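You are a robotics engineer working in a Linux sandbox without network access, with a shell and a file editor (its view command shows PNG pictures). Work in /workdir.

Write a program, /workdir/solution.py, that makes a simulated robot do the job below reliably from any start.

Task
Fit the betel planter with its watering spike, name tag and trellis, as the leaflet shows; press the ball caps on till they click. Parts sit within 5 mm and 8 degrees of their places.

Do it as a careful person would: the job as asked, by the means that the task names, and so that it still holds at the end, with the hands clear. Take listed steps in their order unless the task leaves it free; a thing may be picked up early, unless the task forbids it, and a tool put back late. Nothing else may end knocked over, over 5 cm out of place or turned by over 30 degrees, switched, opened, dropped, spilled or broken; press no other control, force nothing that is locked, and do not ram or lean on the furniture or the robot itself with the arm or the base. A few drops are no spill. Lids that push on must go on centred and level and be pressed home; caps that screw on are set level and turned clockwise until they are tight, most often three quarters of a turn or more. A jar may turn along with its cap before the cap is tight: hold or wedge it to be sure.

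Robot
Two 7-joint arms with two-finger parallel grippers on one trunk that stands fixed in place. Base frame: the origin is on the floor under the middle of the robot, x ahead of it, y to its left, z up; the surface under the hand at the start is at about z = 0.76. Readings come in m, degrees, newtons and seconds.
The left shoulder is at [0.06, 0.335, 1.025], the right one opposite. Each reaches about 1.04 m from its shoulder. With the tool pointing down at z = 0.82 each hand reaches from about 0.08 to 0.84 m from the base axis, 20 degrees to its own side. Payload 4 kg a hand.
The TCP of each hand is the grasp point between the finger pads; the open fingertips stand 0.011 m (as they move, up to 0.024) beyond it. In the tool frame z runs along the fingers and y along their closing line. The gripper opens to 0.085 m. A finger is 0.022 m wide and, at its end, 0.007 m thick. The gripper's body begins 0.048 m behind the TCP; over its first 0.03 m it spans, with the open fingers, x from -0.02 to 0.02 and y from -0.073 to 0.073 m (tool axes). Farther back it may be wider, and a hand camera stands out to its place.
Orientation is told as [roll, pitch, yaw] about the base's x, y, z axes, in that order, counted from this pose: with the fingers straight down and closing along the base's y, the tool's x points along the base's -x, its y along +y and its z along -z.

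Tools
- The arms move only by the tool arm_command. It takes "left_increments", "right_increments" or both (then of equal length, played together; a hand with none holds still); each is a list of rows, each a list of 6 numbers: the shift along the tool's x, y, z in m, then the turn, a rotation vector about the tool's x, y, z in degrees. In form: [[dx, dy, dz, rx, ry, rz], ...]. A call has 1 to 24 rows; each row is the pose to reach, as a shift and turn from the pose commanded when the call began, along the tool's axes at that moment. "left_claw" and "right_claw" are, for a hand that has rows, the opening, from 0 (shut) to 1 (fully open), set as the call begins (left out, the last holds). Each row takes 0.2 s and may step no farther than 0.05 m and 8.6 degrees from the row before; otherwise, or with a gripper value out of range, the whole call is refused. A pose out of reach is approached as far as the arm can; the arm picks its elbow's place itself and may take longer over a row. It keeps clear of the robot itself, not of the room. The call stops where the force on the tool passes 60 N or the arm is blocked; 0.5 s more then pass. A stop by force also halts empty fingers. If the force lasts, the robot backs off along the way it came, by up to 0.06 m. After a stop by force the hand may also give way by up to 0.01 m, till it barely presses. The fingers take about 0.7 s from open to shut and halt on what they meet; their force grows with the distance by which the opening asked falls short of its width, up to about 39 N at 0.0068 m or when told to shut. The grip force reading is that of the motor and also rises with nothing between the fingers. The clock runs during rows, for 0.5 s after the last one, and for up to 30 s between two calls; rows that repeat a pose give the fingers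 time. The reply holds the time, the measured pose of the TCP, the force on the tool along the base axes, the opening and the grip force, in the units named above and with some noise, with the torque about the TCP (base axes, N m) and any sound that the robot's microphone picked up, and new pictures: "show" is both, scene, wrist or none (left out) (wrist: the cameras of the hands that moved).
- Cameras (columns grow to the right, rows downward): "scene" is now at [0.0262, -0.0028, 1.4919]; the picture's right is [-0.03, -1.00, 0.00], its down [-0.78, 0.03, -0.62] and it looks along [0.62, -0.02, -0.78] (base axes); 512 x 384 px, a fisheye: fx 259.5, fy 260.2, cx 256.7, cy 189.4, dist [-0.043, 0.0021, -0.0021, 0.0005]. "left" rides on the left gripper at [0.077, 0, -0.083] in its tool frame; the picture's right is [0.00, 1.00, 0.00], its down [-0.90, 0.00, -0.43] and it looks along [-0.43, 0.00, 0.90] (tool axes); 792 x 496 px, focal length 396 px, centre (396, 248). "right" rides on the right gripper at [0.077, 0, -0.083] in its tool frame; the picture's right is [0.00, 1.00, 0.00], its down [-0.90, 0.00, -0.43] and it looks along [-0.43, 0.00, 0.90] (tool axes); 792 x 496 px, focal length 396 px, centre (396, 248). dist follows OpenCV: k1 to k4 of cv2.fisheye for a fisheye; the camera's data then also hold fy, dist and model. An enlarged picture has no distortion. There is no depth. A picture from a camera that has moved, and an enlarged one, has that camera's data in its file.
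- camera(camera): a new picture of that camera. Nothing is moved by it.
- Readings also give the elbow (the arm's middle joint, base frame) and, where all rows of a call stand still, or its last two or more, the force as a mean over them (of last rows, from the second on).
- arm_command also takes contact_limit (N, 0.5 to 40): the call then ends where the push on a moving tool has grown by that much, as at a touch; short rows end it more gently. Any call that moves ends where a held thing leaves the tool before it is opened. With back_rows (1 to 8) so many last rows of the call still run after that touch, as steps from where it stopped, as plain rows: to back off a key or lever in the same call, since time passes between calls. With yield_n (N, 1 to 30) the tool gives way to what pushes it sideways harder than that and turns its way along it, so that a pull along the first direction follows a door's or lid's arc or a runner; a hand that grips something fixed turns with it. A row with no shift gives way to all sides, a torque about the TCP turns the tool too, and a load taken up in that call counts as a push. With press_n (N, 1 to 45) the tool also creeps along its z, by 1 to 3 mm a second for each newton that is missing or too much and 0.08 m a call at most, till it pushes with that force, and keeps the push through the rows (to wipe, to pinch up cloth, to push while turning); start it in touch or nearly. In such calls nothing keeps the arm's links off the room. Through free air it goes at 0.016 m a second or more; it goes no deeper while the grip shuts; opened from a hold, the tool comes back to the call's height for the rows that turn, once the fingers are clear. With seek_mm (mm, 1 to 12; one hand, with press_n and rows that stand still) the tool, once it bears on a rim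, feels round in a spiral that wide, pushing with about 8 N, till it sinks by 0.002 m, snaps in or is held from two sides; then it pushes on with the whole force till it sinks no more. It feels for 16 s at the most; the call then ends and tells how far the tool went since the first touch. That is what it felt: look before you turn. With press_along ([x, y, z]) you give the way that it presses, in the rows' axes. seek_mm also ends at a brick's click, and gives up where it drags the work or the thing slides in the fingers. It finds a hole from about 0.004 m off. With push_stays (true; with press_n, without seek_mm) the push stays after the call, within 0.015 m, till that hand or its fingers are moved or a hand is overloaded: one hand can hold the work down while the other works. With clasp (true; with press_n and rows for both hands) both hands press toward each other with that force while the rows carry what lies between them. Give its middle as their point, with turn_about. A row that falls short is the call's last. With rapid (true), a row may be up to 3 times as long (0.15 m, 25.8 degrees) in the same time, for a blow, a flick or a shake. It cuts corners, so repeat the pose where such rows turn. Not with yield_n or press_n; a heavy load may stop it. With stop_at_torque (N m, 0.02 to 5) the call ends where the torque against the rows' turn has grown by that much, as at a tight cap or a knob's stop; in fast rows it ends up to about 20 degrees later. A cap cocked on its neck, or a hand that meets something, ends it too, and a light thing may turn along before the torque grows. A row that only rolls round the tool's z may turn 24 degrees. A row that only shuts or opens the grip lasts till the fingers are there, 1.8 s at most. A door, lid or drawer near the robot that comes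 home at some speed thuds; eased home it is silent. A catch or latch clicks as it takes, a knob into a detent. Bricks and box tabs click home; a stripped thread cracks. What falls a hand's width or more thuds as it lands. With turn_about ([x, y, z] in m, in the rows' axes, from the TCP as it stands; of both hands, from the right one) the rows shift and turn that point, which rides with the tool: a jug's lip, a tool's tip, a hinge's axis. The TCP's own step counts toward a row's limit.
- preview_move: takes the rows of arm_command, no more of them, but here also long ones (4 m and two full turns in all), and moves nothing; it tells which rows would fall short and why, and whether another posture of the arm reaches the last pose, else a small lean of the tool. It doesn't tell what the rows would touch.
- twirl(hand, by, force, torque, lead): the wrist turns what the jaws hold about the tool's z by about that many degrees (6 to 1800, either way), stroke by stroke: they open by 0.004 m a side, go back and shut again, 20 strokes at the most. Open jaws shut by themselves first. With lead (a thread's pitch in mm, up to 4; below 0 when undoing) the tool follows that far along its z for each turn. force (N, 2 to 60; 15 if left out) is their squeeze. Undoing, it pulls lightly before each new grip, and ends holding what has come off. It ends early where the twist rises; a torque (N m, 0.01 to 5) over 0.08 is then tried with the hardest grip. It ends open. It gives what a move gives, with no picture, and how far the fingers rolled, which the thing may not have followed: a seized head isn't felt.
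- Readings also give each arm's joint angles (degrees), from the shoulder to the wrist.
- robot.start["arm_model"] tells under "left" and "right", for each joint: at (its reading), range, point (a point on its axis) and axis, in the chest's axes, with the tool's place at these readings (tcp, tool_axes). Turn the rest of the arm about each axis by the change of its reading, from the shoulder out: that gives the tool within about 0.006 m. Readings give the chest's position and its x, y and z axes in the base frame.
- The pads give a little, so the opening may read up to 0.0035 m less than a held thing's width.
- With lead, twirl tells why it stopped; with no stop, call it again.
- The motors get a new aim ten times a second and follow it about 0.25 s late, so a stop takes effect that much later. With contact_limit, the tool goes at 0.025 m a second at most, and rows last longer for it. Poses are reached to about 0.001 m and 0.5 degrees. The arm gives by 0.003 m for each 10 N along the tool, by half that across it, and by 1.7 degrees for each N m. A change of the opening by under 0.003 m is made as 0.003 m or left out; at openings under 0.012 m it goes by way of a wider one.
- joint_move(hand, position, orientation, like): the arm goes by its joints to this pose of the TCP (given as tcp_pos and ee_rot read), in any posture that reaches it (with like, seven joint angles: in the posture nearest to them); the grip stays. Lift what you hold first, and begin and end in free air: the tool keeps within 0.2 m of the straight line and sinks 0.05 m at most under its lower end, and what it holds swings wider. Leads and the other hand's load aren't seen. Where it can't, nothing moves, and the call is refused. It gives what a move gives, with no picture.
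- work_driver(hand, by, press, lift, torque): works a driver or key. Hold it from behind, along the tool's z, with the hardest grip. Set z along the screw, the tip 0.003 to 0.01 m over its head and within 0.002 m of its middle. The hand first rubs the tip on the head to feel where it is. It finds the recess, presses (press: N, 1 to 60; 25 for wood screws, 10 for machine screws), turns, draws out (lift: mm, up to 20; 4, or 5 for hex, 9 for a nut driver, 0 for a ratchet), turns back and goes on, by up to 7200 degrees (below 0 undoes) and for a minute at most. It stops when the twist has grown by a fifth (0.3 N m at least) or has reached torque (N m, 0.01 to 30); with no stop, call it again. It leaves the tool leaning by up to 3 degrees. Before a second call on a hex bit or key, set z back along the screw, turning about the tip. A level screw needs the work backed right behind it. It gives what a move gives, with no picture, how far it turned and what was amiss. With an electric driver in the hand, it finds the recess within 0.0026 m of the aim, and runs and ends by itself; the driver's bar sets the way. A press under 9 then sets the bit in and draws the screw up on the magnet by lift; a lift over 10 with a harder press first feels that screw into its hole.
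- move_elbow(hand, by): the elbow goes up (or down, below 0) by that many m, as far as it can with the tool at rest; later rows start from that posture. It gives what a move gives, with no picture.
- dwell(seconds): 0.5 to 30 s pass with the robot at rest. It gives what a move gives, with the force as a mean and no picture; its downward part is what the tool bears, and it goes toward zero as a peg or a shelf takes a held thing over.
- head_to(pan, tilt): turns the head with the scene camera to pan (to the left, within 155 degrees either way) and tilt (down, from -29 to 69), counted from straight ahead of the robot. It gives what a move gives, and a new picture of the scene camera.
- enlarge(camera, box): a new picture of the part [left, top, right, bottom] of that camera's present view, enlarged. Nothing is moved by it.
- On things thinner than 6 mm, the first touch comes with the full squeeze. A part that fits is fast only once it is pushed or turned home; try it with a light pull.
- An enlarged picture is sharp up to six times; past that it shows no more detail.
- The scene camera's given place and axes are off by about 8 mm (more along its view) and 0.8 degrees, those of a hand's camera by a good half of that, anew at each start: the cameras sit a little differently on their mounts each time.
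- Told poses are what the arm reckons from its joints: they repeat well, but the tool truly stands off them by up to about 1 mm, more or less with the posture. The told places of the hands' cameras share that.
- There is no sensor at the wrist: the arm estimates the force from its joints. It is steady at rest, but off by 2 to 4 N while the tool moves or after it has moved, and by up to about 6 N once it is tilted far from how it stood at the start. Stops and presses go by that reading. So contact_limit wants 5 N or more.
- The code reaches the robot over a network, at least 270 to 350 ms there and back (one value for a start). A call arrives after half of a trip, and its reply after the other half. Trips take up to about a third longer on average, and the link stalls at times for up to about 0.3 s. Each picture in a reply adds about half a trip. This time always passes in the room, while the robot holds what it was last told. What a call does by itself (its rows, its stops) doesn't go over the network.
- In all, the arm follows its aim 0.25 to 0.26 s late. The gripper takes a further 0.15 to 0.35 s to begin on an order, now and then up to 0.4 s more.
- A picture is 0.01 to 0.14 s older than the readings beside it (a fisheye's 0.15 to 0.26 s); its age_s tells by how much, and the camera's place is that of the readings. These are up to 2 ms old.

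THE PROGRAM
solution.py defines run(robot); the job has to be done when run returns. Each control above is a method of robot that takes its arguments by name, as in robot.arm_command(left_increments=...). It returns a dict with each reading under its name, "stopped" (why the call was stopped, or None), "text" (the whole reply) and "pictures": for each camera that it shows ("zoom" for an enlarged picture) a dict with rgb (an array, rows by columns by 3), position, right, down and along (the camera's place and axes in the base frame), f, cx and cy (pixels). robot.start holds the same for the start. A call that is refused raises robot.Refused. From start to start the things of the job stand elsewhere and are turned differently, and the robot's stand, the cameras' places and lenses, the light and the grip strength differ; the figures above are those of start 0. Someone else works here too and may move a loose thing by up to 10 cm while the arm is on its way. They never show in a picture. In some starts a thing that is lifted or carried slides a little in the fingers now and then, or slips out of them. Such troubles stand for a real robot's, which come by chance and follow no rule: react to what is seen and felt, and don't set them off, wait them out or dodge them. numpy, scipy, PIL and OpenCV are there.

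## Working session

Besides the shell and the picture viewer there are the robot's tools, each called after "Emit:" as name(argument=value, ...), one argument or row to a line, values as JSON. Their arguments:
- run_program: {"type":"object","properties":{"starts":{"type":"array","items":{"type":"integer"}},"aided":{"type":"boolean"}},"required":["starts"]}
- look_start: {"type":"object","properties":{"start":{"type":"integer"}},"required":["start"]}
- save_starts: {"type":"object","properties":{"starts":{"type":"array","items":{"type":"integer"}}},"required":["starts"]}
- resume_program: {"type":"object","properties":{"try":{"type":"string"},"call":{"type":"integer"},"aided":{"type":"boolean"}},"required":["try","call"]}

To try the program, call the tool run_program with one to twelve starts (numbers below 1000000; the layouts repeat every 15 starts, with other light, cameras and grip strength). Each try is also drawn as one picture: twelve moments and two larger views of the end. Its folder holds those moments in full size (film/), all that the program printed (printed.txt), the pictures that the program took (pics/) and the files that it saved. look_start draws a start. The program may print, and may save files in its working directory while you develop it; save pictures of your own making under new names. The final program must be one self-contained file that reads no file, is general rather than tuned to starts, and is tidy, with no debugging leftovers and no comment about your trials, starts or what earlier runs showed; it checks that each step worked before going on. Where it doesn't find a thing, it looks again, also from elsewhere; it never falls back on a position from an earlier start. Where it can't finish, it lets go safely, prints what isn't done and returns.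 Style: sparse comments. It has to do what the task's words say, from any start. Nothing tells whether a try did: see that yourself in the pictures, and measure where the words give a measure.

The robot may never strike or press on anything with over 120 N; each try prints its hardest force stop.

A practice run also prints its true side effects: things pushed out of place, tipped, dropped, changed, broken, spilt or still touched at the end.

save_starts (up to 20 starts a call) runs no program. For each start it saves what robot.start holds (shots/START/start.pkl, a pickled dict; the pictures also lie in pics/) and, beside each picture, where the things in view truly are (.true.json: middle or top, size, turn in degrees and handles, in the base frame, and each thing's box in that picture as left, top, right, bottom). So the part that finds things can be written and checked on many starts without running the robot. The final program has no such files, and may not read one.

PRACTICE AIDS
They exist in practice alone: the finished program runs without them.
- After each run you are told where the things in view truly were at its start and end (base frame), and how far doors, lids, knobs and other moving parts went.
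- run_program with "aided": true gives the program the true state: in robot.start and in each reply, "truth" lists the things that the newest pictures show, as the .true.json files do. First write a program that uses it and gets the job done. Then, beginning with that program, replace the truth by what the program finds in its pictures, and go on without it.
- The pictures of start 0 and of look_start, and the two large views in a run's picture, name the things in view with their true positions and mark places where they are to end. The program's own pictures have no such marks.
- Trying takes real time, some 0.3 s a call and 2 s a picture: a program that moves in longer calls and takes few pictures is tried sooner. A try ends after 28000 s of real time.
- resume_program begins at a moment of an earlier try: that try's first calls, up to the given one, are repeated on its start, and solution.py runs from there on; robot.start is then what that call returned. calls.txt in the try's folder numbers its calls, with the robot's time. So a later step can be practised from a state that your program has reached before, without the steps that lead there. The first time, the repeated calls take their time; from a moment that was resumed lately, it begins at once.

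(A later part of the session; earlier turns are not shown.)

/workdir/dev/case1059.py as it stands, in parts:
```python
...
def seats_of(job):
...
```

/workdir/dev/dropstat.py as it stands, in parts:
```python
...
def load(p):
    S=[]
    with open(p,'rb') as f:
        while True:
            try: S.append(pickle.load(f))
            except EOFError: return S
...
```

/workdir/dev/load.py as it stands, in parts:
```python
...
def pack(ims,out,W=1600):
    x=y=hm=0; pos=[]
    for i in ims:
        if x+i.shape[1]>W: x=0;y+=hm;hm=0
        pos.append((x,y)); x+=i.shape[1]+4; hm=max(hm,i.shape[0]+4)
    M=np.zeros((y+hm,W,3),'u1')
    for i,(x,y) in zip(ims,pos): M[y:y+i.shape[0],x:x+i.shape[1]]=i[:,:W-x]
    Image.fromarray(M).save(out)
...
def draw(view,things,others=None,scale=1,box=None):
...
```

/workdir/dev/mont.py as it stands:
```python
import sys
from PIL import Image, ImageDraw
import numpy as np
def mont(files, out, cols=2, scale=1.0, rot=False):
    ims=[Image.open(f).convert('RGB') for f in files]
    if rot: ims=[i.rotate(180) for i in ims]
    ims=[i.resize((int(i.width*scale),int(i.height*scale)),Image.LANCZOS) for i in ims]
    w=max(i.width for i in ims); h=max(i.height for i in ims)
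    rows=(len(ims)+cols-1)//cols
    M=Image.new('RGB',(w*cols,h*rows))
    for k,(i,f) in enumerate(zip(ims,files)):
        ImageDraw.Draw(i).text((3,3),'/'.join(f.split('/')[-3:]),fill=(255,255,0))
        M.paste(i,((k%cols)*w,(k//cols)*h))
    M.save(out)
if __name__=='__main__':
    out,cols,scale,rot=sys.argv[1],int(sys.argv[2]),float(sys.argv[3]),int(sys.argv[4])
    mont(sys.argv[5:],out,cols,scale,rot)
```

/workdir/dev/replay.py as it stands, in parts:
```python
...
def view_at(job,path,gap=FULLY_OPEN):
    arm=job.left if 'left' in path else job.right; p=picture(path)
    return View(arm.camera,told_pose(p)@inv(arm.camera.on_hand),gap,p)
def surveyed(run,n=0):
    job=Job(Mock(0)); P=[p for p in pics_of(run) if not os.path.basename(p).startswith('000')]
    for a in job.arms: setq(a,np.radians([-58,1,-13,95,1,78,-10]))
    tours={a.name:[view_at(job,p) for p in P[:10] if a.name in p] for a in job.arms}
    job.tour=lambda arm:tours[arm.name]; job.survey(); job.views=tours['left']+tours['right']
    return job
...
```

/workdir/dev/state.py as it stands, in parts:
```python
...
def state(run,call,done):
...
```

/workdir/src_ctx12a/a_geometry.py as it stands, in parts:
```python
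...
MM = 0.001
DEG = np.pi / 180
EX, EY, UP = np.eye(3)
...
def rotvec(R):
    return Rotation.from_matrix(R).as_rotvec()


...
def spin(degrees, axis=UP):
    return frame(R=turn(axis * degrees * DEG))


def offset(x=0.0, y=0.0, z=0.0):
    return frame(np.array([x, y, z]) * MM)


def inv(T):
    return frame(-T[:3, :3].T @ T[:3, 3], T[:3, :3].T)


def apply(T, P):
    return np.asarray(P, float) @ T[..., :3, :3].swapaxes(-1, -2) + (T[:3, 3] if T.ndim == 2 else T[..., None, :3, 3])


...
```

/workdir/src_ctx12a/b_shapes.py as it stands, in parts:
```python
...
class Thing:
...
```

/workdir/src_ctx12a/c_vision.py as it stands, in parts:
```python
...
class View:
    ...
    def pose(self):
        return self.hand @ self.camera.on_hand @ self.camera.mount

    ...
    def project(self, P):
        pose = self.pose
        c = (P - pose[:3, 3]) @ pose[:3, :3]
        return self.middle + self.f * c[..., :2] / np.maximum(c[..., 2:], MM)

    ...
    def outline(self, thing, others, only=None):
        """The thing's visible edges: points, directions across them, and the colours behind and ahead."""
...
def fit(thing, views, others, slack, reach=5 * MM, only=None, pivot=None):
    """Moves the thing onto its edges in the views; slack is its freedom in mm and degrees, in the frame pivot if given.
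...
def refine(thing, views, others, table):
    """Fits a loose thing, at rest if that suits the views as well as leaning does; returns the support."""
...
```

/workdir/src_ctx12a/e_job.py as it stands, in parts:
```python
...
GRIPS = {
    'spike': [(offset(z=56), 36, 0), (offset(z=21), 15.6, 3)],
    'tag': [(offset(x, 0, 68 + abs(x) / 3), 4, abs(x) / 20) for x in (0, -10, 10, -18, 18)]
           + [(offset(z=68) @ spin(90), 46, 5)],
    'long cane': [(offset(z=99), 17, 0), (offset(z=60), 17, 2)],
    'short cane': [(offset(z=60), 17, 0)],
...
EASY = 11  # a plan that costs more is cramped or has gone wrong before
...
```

View /tmp/a.png

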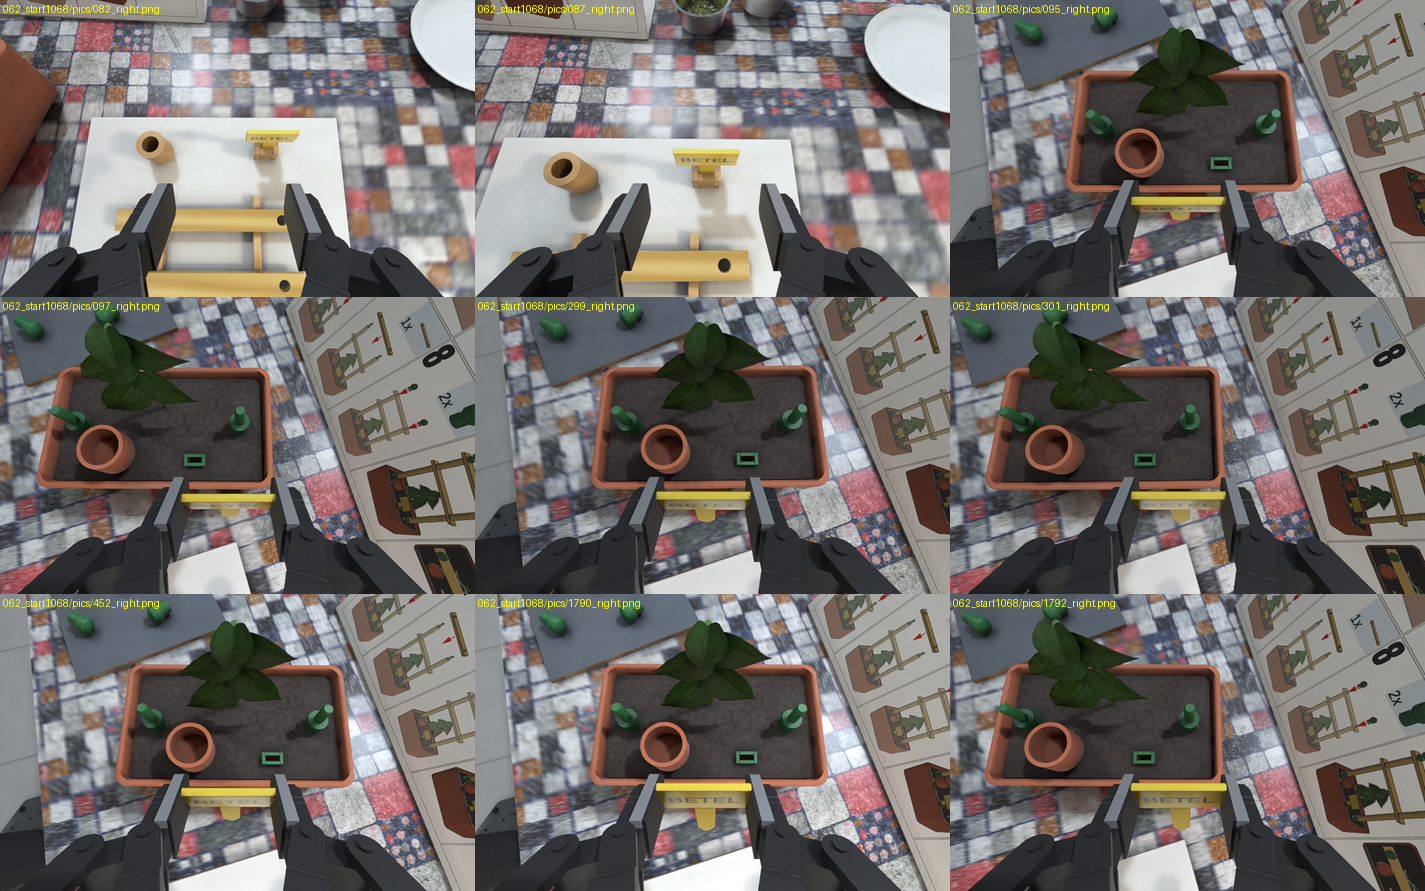

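View /tmp/b.png

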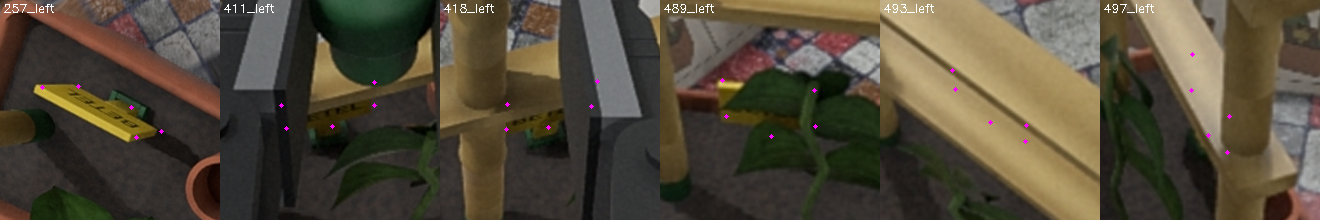

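```bash
cd /workdir; cat > /tmp/t.py <<'E'
exec(open('/workdir/dev/state.py').read())
run='/workdir/runs/062_start1068'
job=surveyed(run); w=job.world; S=seats_of(job)
w.loose=[p for p in w.loose if p.kind!='spike']; S[0].part.pose=S[0].pose; w.mounted.append(S[0].part)
tag=[p for p in w.loose if p.kind=='tag'][0]; print('tag',tag.centre,tag.pose[2,:3], 'leaflet',w.keep_out['leaflet'].pose[:3,3])
plan=job.plan(tag,S[1],EASY); print('plan',job.cost,plan.arm.name,plan.width,plan.hand[:3,3]/MM,plan.hand[:3,2])
G=GRIPS['tag']; GRIPS['tag']=G[:-1]; p2=job.plan(tag,S[1],np.inf); print('faces',p2 and (job.cost,p2.arm.name,p2.hand[:3,3]/MM,p2.hand[:3,2])); GRIPS['tag']=G
V=[view_at(job,run+f'/pics/0{n}_right.png',0.06) for n in (82,84,87)]
oth=[t for t in w.solids if t is not tag]; tag.pose=plan.pose
print(refine(tag,V[:2],oth,w.table),tag.centre*1000,tag.pose[:3,2]); print(refine(tag,V,oth,w.table),tag.centre*1000,tag.pose[:3,2])
w.loose.remove(tag); grip=inv(plan.hand)
pickle.dump((grip,),open('/tmp/grip.pkl','wb'))
ims=[]
for n in ('095','097','299','301','452','603','1049','1790'):
    v=view_at(job,run+f'/pics/{n}_right.png',0.046); taken=v.hand@grip; res=[]
    pv=taken@offset(z=68)
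    for t in range(-28,29,4):
        part=Thing('tag',pv@spin(t,EX)@inv(pv)@taken)
        s=fit(part,[v],w.solids,(1.5,1.5,1,3,0.7,0.7),3*MM,pivot=pv); res.append((s,t,part))
    s,t,part=max(res,key=lambda r:r[0]); D=inv(taken)@part.pose
    print(n,round(s,2),t,'foot',(D[:3,3]/MM).round(1),'head',((apply(D,(0,0,.068))-(0,0,.068))/MM).round(1),(rotvec(D[:3,:3])/DEG).round(1),[round(r[0],2) for r in res])
    ims.append(draw(v,[part,Thing('tag',taken)],[part],box=(part.centre,0.05,330)))
pack(ims,'/tmp/a.png')
E
timeout 280 python /tmp/t.py 2>&1 | tail -20 &
d=runs/062_start1069; python dev/mont.py /tmp/b.png 4 0.45 0 $(for n in 296 298 300 304 307 311 314 316 318 327 356 361; do echo $d/pics/${n}_left.png; done); awk '$1>=262 && $1<=290' $d/calls.txt | tr '\n' ';'; wait
```

```text
262 496.4 s camera;263 498.1 s arm_command;264 500.8 s joint_move;265 503.4 s joint_move;266 503.8 s camera;267 506.7 s joint_move;268 509.4 s joint_move;269 509.8 s camera;270 513.0 s joint_move;271 516.2 s joint_move;272 516.5 s camera;273 520.6 s arm_command;274 524.9 s joint_move;275 525.3 s camera;276 527.0 s arm_command;277 527.4 s camera;278 529.2 s arm_command;279 529.5 s camera;280 533.0 s arm_command;281 534.4 s arm_command;282 536.2 s arm_command;283 539.8 s joint_move;284 542.3 s joint_move;285 544.7 s joint_move;286 549.5 s joint_move;287 549.8 s camera;288 552.9 s arm_command;289 553.1 s camera;290 555.3 s arm_command;tag [ 0.76 -0.31  0.81] [ 0. -0.  1.] leaflet [0.92 0.03 0.76]
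plan 7.272616813211688 right 0.046 [-0.   -6.32 75.53] [ 0.    0.64 -0.77]
faces None
0.7435642598528476 [ 756.93 -307.65  806.5 ] [-0.12  0.03  0.99]
0.8003732476505315 [ 756.82 -307.55  806.51] [-0.12  0.02  0.99]
095 0.69 8 foot [-0.4  8.   0.3] head [-0.5  3.6  0.2] [ 3.7 -0.1 -0. ] [np.float64(0.2), np.float64(0.2), np.float64(0.21), np.float64(0.64), np.float64(0.66), np.float64(0.66), np.float64(0.66), np.float64(0.61), np.float64(0.33), np.float64(0.69), np.float64(0.46), np.float64(0.19), np.float64(0.17), np.float64(0.16), np.float64(0.16)]
097 0.81 12 foot [-0.8  8.   0.2] head [-0.9  3.8  0.1] [ 3.5 -0.   0. ] [np.float64(0.21), np.float64(0.2), np.float64(0.21), np.float64(0.63), np.float64(0.63), np.float64(0.63), np.float64(0.63), np.float64(0.74), np.float64(0.8), np.float64(0.79), np.float64(0.81), np.float64(0.18), np.float64(0.18), np.float64(0.17), np.float64(0.15)]
299 0.83 -8 foot [ -0.9 -10.    1.3] head [-0.9  2.5  0.1] [-10.6  -0.   -0. ] [np.float64(0.21), np.float64(0.22), np.float64(0.82), np.float64(0.83), np.float64(0.83), np.float64(0.83), np.float64(0.12), np.float64(0.17), np.float64(0.34), np.float64(0.32), np.float64(0.33), np.float64(0.28), np.float64(0.28), np.float64(0.17), np.float64(0.18)]
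301 0.78 -8 foot [-1.  -9.8  1.4] head [-0.9  2.5  0.3] [-10.5   0.1   0.1] [np.float64(0.21), np.float64(0.21), np.float64(0.77), np.float64(0.78), np.float64(0.78), np.float64(0.78), np.float64(0.16), np.float64(0.15), np.float64(0.16), np.float64(0.27), np.float64(0.71), np.float64(0.26), np.float64(0.17), np.float64(0.18), np.float64(0.18)]
452 0.84 -8 foot [ -0.8 -11.    1.3] head [-0.9  2.6 -0. ] [-11.5  -0.1   0. ] [np.float64(0.21), np.float64(0.25), np.float64(0.83), np.float64(0.84), np.float64(0.84), np.float64(0.84), np.float64(0.11), np.float64(0.16), np.float64(0.14), np.float64(0.3), np.float64(0.3), np.float64(0.25), np.float64(0.25), np.float64(0.16), np.float64(0.14)]
603 0.86 -8 foot [ -0.9 -12.    1.7] head [-0.9  2.7  0.1] [-12.5  -0.1   0. ] [np.float64(0.23), np.float64(0.71), np.float64(0.86), np.float64(0.86), np.float64(0.86), np.float64(0.86), np.float64(0.1), np.float64(0.25), np.float64(0.11), np.float64(0.32), np.float64(0.33), np.float64(0.26), np.float64(0.26), np.float64(0.16), np.float64(0.16)]
1049 0.9 -20 foot [ -0.8 -15.    2.6] head [-0.9  3.2  0.1] [-15.6  -0.1   0.1] [np.float64(0.29), np.float64(0.9), np.float64(0.9), np.float64(0.9), np.float64(0.46), np.float64(0.36), np.float64(0.36), np.float64(0.34), np.float64(0.22), np.float64(0.41), np.float64(0.41), np.float64(0.3), np.float64(0.31), np.float64(0.3), np.float64(0.16)]
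1790 0.87 -28 foot [ -0.6 -18.3   4.1] head [-0.8  3.8  0.4] [-18.9  -0.1   0.1] [np.float64(0.87), np.float64(0.87), np.float64(0.52), np.float64(0.52), np.float64(0.52), np.float64(0.5), np.float64(0.52), np.float64(0.35), np.float64(0.28), np.float64(0.35), np.float64(0.36), np.float64(0.36), np.float64(0.28), np.float64(0.27), np.float64(0.27)]
```

View /tmp/a.png

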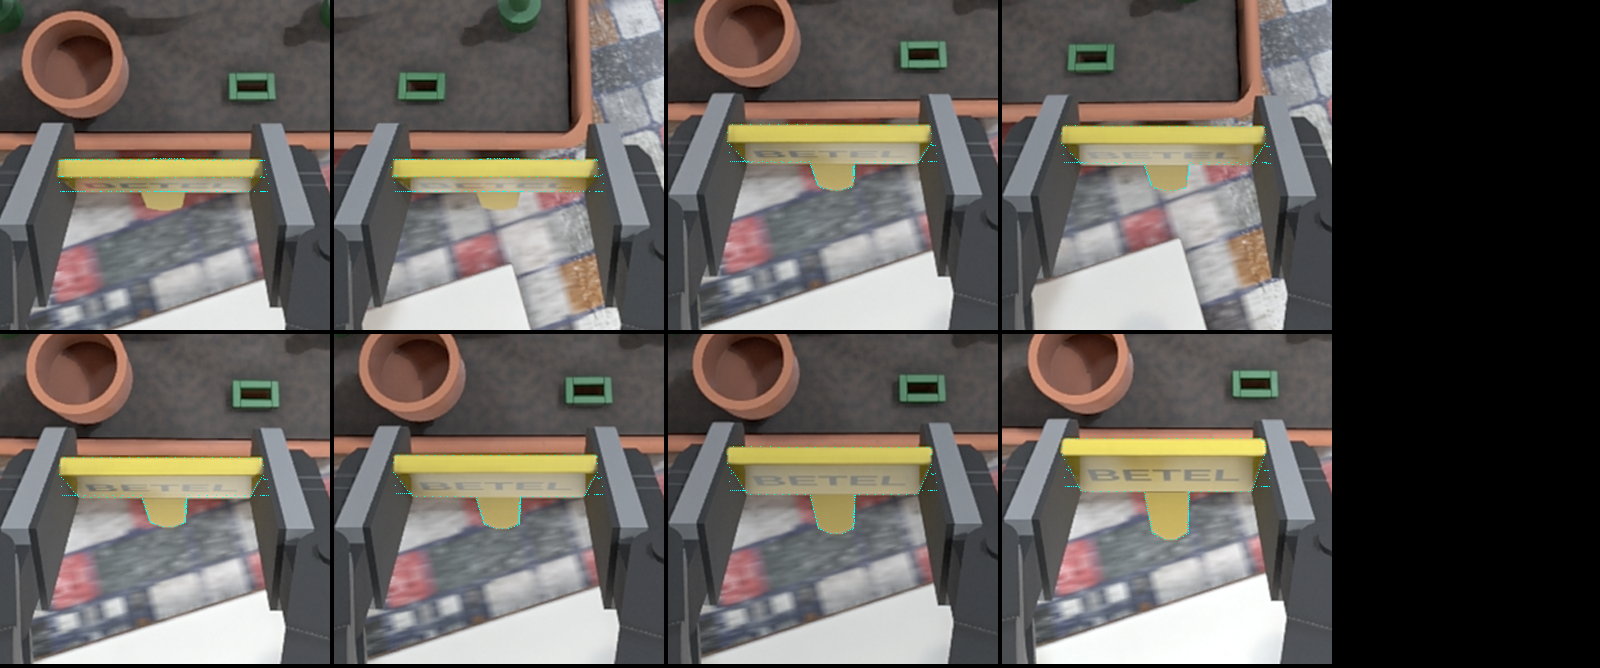

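View /tmp/b.png

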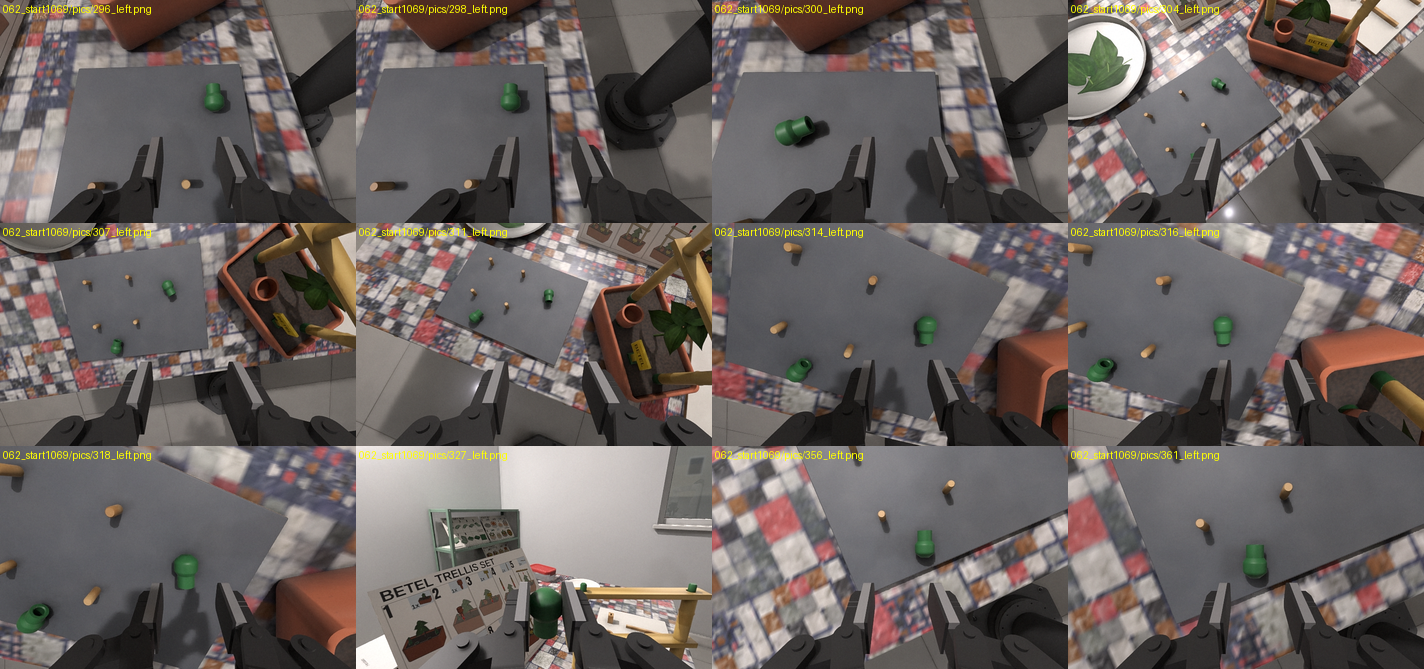

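```bash
cd /workdir; d=runs/062_start1069; awk '$1>=312 && $1<=345' $d/calls.txt | tr '\n' ';'; echo; python - <<'E'
import json,glob
for n in (356,358,361,369,372,375,379):
    j=json.load(open(f'/workdir/runs/062_start1069/pics/{n}_left.json')); print(n,[round(x,3) for x in j['position']],[round(x,2) for x in j['along']],{k:j[k] for k in j if k in('time','call')})
E
python dev/mont.py /tmp/b.png 3 0.55 0 $(for n in 358 361 369 372 375 379; do echo $d/pics/${n}_left.png; done); ls $d/film
cat > /tmp/t.py <<'E'
exec(open('/workdir/dev/state.py').read())
run='/workdir/runs/062_start1068'
job=surveyed(run); w=job.world; S=seats_of(job)
w.loose=[p for p in w.loose if p.kind not in('spike','tag')]; S[0].part.pose=S[0].pose; w.mounted.append(S[0].part)
grip,=pickle.load(open('/tmp/grip.pkl','rb')); pickle.dump((job.right.camera,w.solids),open('/tmp/w.pkl','wb'))
ims=[]
for n in ('095','097','299','1790'):
    v=view_at(job,run+f'/pics/{n}_right.png',0.046); taken=v.hand@grip; res=[]
    pv=taken@offset(z=68)
    for t in range(-20,21,4):
        part=Thing('tag',pv@spin(t,EX)@inv(pv)@taken)
        for r in (4,2): s=fit(part,[v],w.solids,(1.5,1.5,0.5,2,0.3,0.3),r*MM,pivot=pv)
        D=inv(taken)@part.pose; n_=len(np.unique(v.project(v.outline(part,w.solids)[0])//4,axis=0))
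        res.append((s*n_,t,part)); print(n,t,round(s,2),n_,round(s*n_),(D[:3,3]/MM).round(1),((apply(D,(0,0,.068))-(0,0,.068))/MM).round(1),(rotvec(D[:3,:3])/DEG).round(1))
    s,t,part=max(res,key=lambda r:r[0])
    ims.append(draw(v,[part],[part],box=(part.centre,0.04,400)))
pack(ims,'/tmp/a.png')
E
timeout 280 python /tmp/t.py 2>&1 | tail -44
```

```text
312 596.6 s joint_move;313 599.0 s joint_move;314 601.3 s joint_move;315 601.8 s camera;316 603.6 s arm_command;317 603.9 s camera;318 605.8 s arm_command;319 606.1 s camera;320 609.4 s arm_command;321 610.8 s arm_command;322 612.8 s arm_command;323 615.5 s joint_move;324 617.1 s arm_command;325 619.7 s joint_move;326 622.3 s joint_move;327 622.6 s camera;328 625.8 s joint_move;329 628.6 s joint_move;330 628.9 s camera;331 632.2 s joint_move;332 635.4 s joint_move;333 635.7 s camera;334 637.8 s arm_command;335 641.0 s joint_move;336 641.3 s camera;337 645.7 s joint_move;338 646.0 s camera;339 648.7 s joint_move;340 651.2 s joint_move;341 651.5 s camera;342 655.5 s joint_move;343 657.9 s joint_move;344 658.2 s camera;345 661.3 s joint_move;
356 [0.57, 0.423, 0.996] [0.01, 0.01, -1.0] {}
358 [0.504, 0.378, 0.994] [0.01, 0.01, -1.0] {}
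361 [0.574, 0.386, 0.954] [0.01, 0.0, -1.0] {}
369 [0.471, 0.376, 1.157] [0.21, -0.13, -0.97] {}
372 [0.641, 0.327, 1.159] [-0.23, -0.0, -0.97] {}
375 [0.47, 0.281, 1.158] [0.22, 0.12, -0.97] {}
379 [0.544, 0.535, 1.179] [-0.12, -0.33, -0.94] {}
00_0s.png
01_32s.png
02_66s.png
03_118s.png
04_149s.png
05_191s.png
06_254s.png
07_315s.png
08_390s.png
09_488s.png
10_638s.png
11_784s.png
095 -20 0.21 85 17 [ -0.9 -22.9   3.9] [-0.9  0.1 -0.1] [-19.8  -0.    0.1]
095 -16 0.64 58 37 [-1.2 -6.6  0.7] [-1.   2.   0.1] [-7.2  0.2  0.1]
095 -12 0.64 58 37 [-1.2 -6.6  0.7] [-1.   2.   0.1] [-7.2  0.2  0.1]
095 -8 0.64 58 37 [-1.2 -6.6  0.7] [-1.   2.   0.1] [-7.2  0.2  0.1]
095 -4 0.64 58 37 [-1.2 -6.6  0.7] [-1.   2.   0.1] [-7.2  0.2  0.1]
095 0 0.6 60 36 [-1.   4.2  0.1] [-1.   3.3  0.1] [ 0.8 -0.  -0. ]
095 4 0.78 67 52 [-0.9  7.9  0.2] [-0.9  3.8  0.1] [ 3.5 -0.   0.1]
095 8 0.77 67 52 [-0.9  7.9  0.2] [-0.9  3.8  0. ] [ 3.5 -0.   0.1]
095 12 0.77 67 52 [-0.9  8.   0. ] [-0.9  3.8 -0.1] [ 3.5 -0.   0.1]
095 16 0.19 62 12 [ 1.1 17.1  2. ] [1.1 1.  0. ] [13.7 -0.   0.1]
095 20 0.18 70 13 [ 0.9 17.5  2.1] [0.8 0.9 0. ] [14.1 -0.   0.1]
097 -20 0.21 85 18 [ -0.9 -22.9   4. ] [-0.9  0.1 -0.1] [-19.8  -0.    0. ]
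097 -16 0.23 79 18 [ -0.9 -16.8   2.1] [-0.9  0.8 -0.2] [-15.   0.   0.]
097 -12 0.61 58 35 [-1.2 -6.5  0.7] [-1.   2.   0.2] [-7.2  0.2  0.1]
097 -8 0.62 58 36 [-1.2 -6.5  0.7] [-1.   2.   0.2] [-7.2  0.2  0.1]
097 -4 0.62 57 36 [-1.3 -6.6  0.7] [-1.   2.   0.2] [-7.2  0.2  0.1]
097 0 0.75 60 45 [-1.   4.3  0.1] [-1.   3.2  0.1] [ 0.9 -0.   0.2]
097 4 0.8 67 54 [-0.9  7.9  0.2] [-0.9  3.8  0.1] [ 3.5 -0.   0.1]
097 8 0.8 67 54 [-0.9  7.9  0.2] [-0.9  3.8  0.1] [ 3.5 -0.   0.1]
097 12 0.8 67 54 [-0.9  7.9  0.1] [-0.9  3.8 -0.1] [ 3.5 -0.   0.1]
097 16 0.17 73 13 [ 0.3 17.7  2.2] [0.3 0.8 0.1] [14.4  0.   0.1]
097 20 0.18 77 14 [ 1.2 22.   3.9] [ 1.2 -0.5  0. ] [19.3 -0.   0.1]
299 -20 0.83 72 60 [ -0.9 -10.1   1.3] [-0.9  2.5  0.2] [-10.6  -0.    0. ]
299 -16 0.83 72 60 [ -0.9 -10.1   1.3] [-0.9  2.5  0.1] [-10.6  -0.   -0. ]
299 -12 0.83 73 61 [ -0.9 -10.1   1.3] [-0.9  2.5  0.1] [-10.6  -0.   -0. ]
299 -8 0.83 72 60 [ -0.9 -10.1   1.3] [-0.9  2.5  0.1] [-10.6  -0.   -0. ]
299 -4 0.83 73 61 [ -0.9 -10.1   1.3] [-0.9  2.5  0.1] [-10.6  -0.   -0. ]
299 0 0.4 57 23 [ 1.  -1.2  0.1] [ 1.   3.7 -0.1] [-4.1  0.   0. ]
299 4 0.34 51 18 [ 1.8 10.   0.6] [ 1.8  0.9 -0. ] [ 7.7 -0.   0. ]
299 8 0.34 52 18 [ 1.7 10.   0.6] [ 1.7  0.9 -0. ] [ 7.7 -0.   0. ]
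299 12 0.34 51 18 [1.8 9.9 0.6] [ 1.8  0.9 -0. ] [ 7.6 -0.   0. ]
299 16 0.27 65 18 [ 1.5 19.3  2.2] [ 1.5  2.  -0. ] [14.7  0.   0.1]
299 20 0.28 65 18 [ 1.7 19.3  2.2] [ 1.7  2.  -0.1] [14.7  0.   0. ]
1790 -20 0.87 83 72 [ -0.6 -18.3   4. ] [-0.8  3.8  0.3] [-19.   -0.1   0.1]
1790 -16 0.87 83 72 [ -0.6 -18.3   3.9] [-0.8  3.8  0.3] [-18.9  -0.1   0.1]
1790 -12 0.56 80 45 [ -0.7 -18.1   2.4] [-0.7  0.8 -0.3] [-16.1  -0.   -0. ]
1790 -8 0.5 74 37 [ -0.8 -11.    1.1] [-0.9  1.6 -0.1] [-10.7  -0.    0.1]
1790 -4 0.19 58 11 [-0.2 -2.1  0.1] [-0.2  2.7 -0. ] [-4.1 -0.   0. ]
1790 0 0.34 62 21 [ 0.  -1.7 -0. ] [ 0.  -1.1 -0. ] [-0.5  0.   0.1]
1790 4 0.27 56 15 [0.9 8.4 0.5] [0.9 0.2 0. ] [ 7.  -0.   0.1]
1790 8 0.35 61 22 [ 0.6 14.4  1.4] [0.6 1.  0.1] [11.4  0.   0.1]
1790 12 0.36 62 22 [ 0.5 14.5  1.4] [0.5 1.  0.1] [11.4 -0.   0.1]
1790 16 0.35 61 22 [ 0.6 14.5  1.4] [0.7 1.  0. ] [11.4  0.   0.1]
1790 20 0.29 81 23 [ 0.4 29.8  5.6] [0.4 2.8 0. ] [23.4 -0.   0.1]
```

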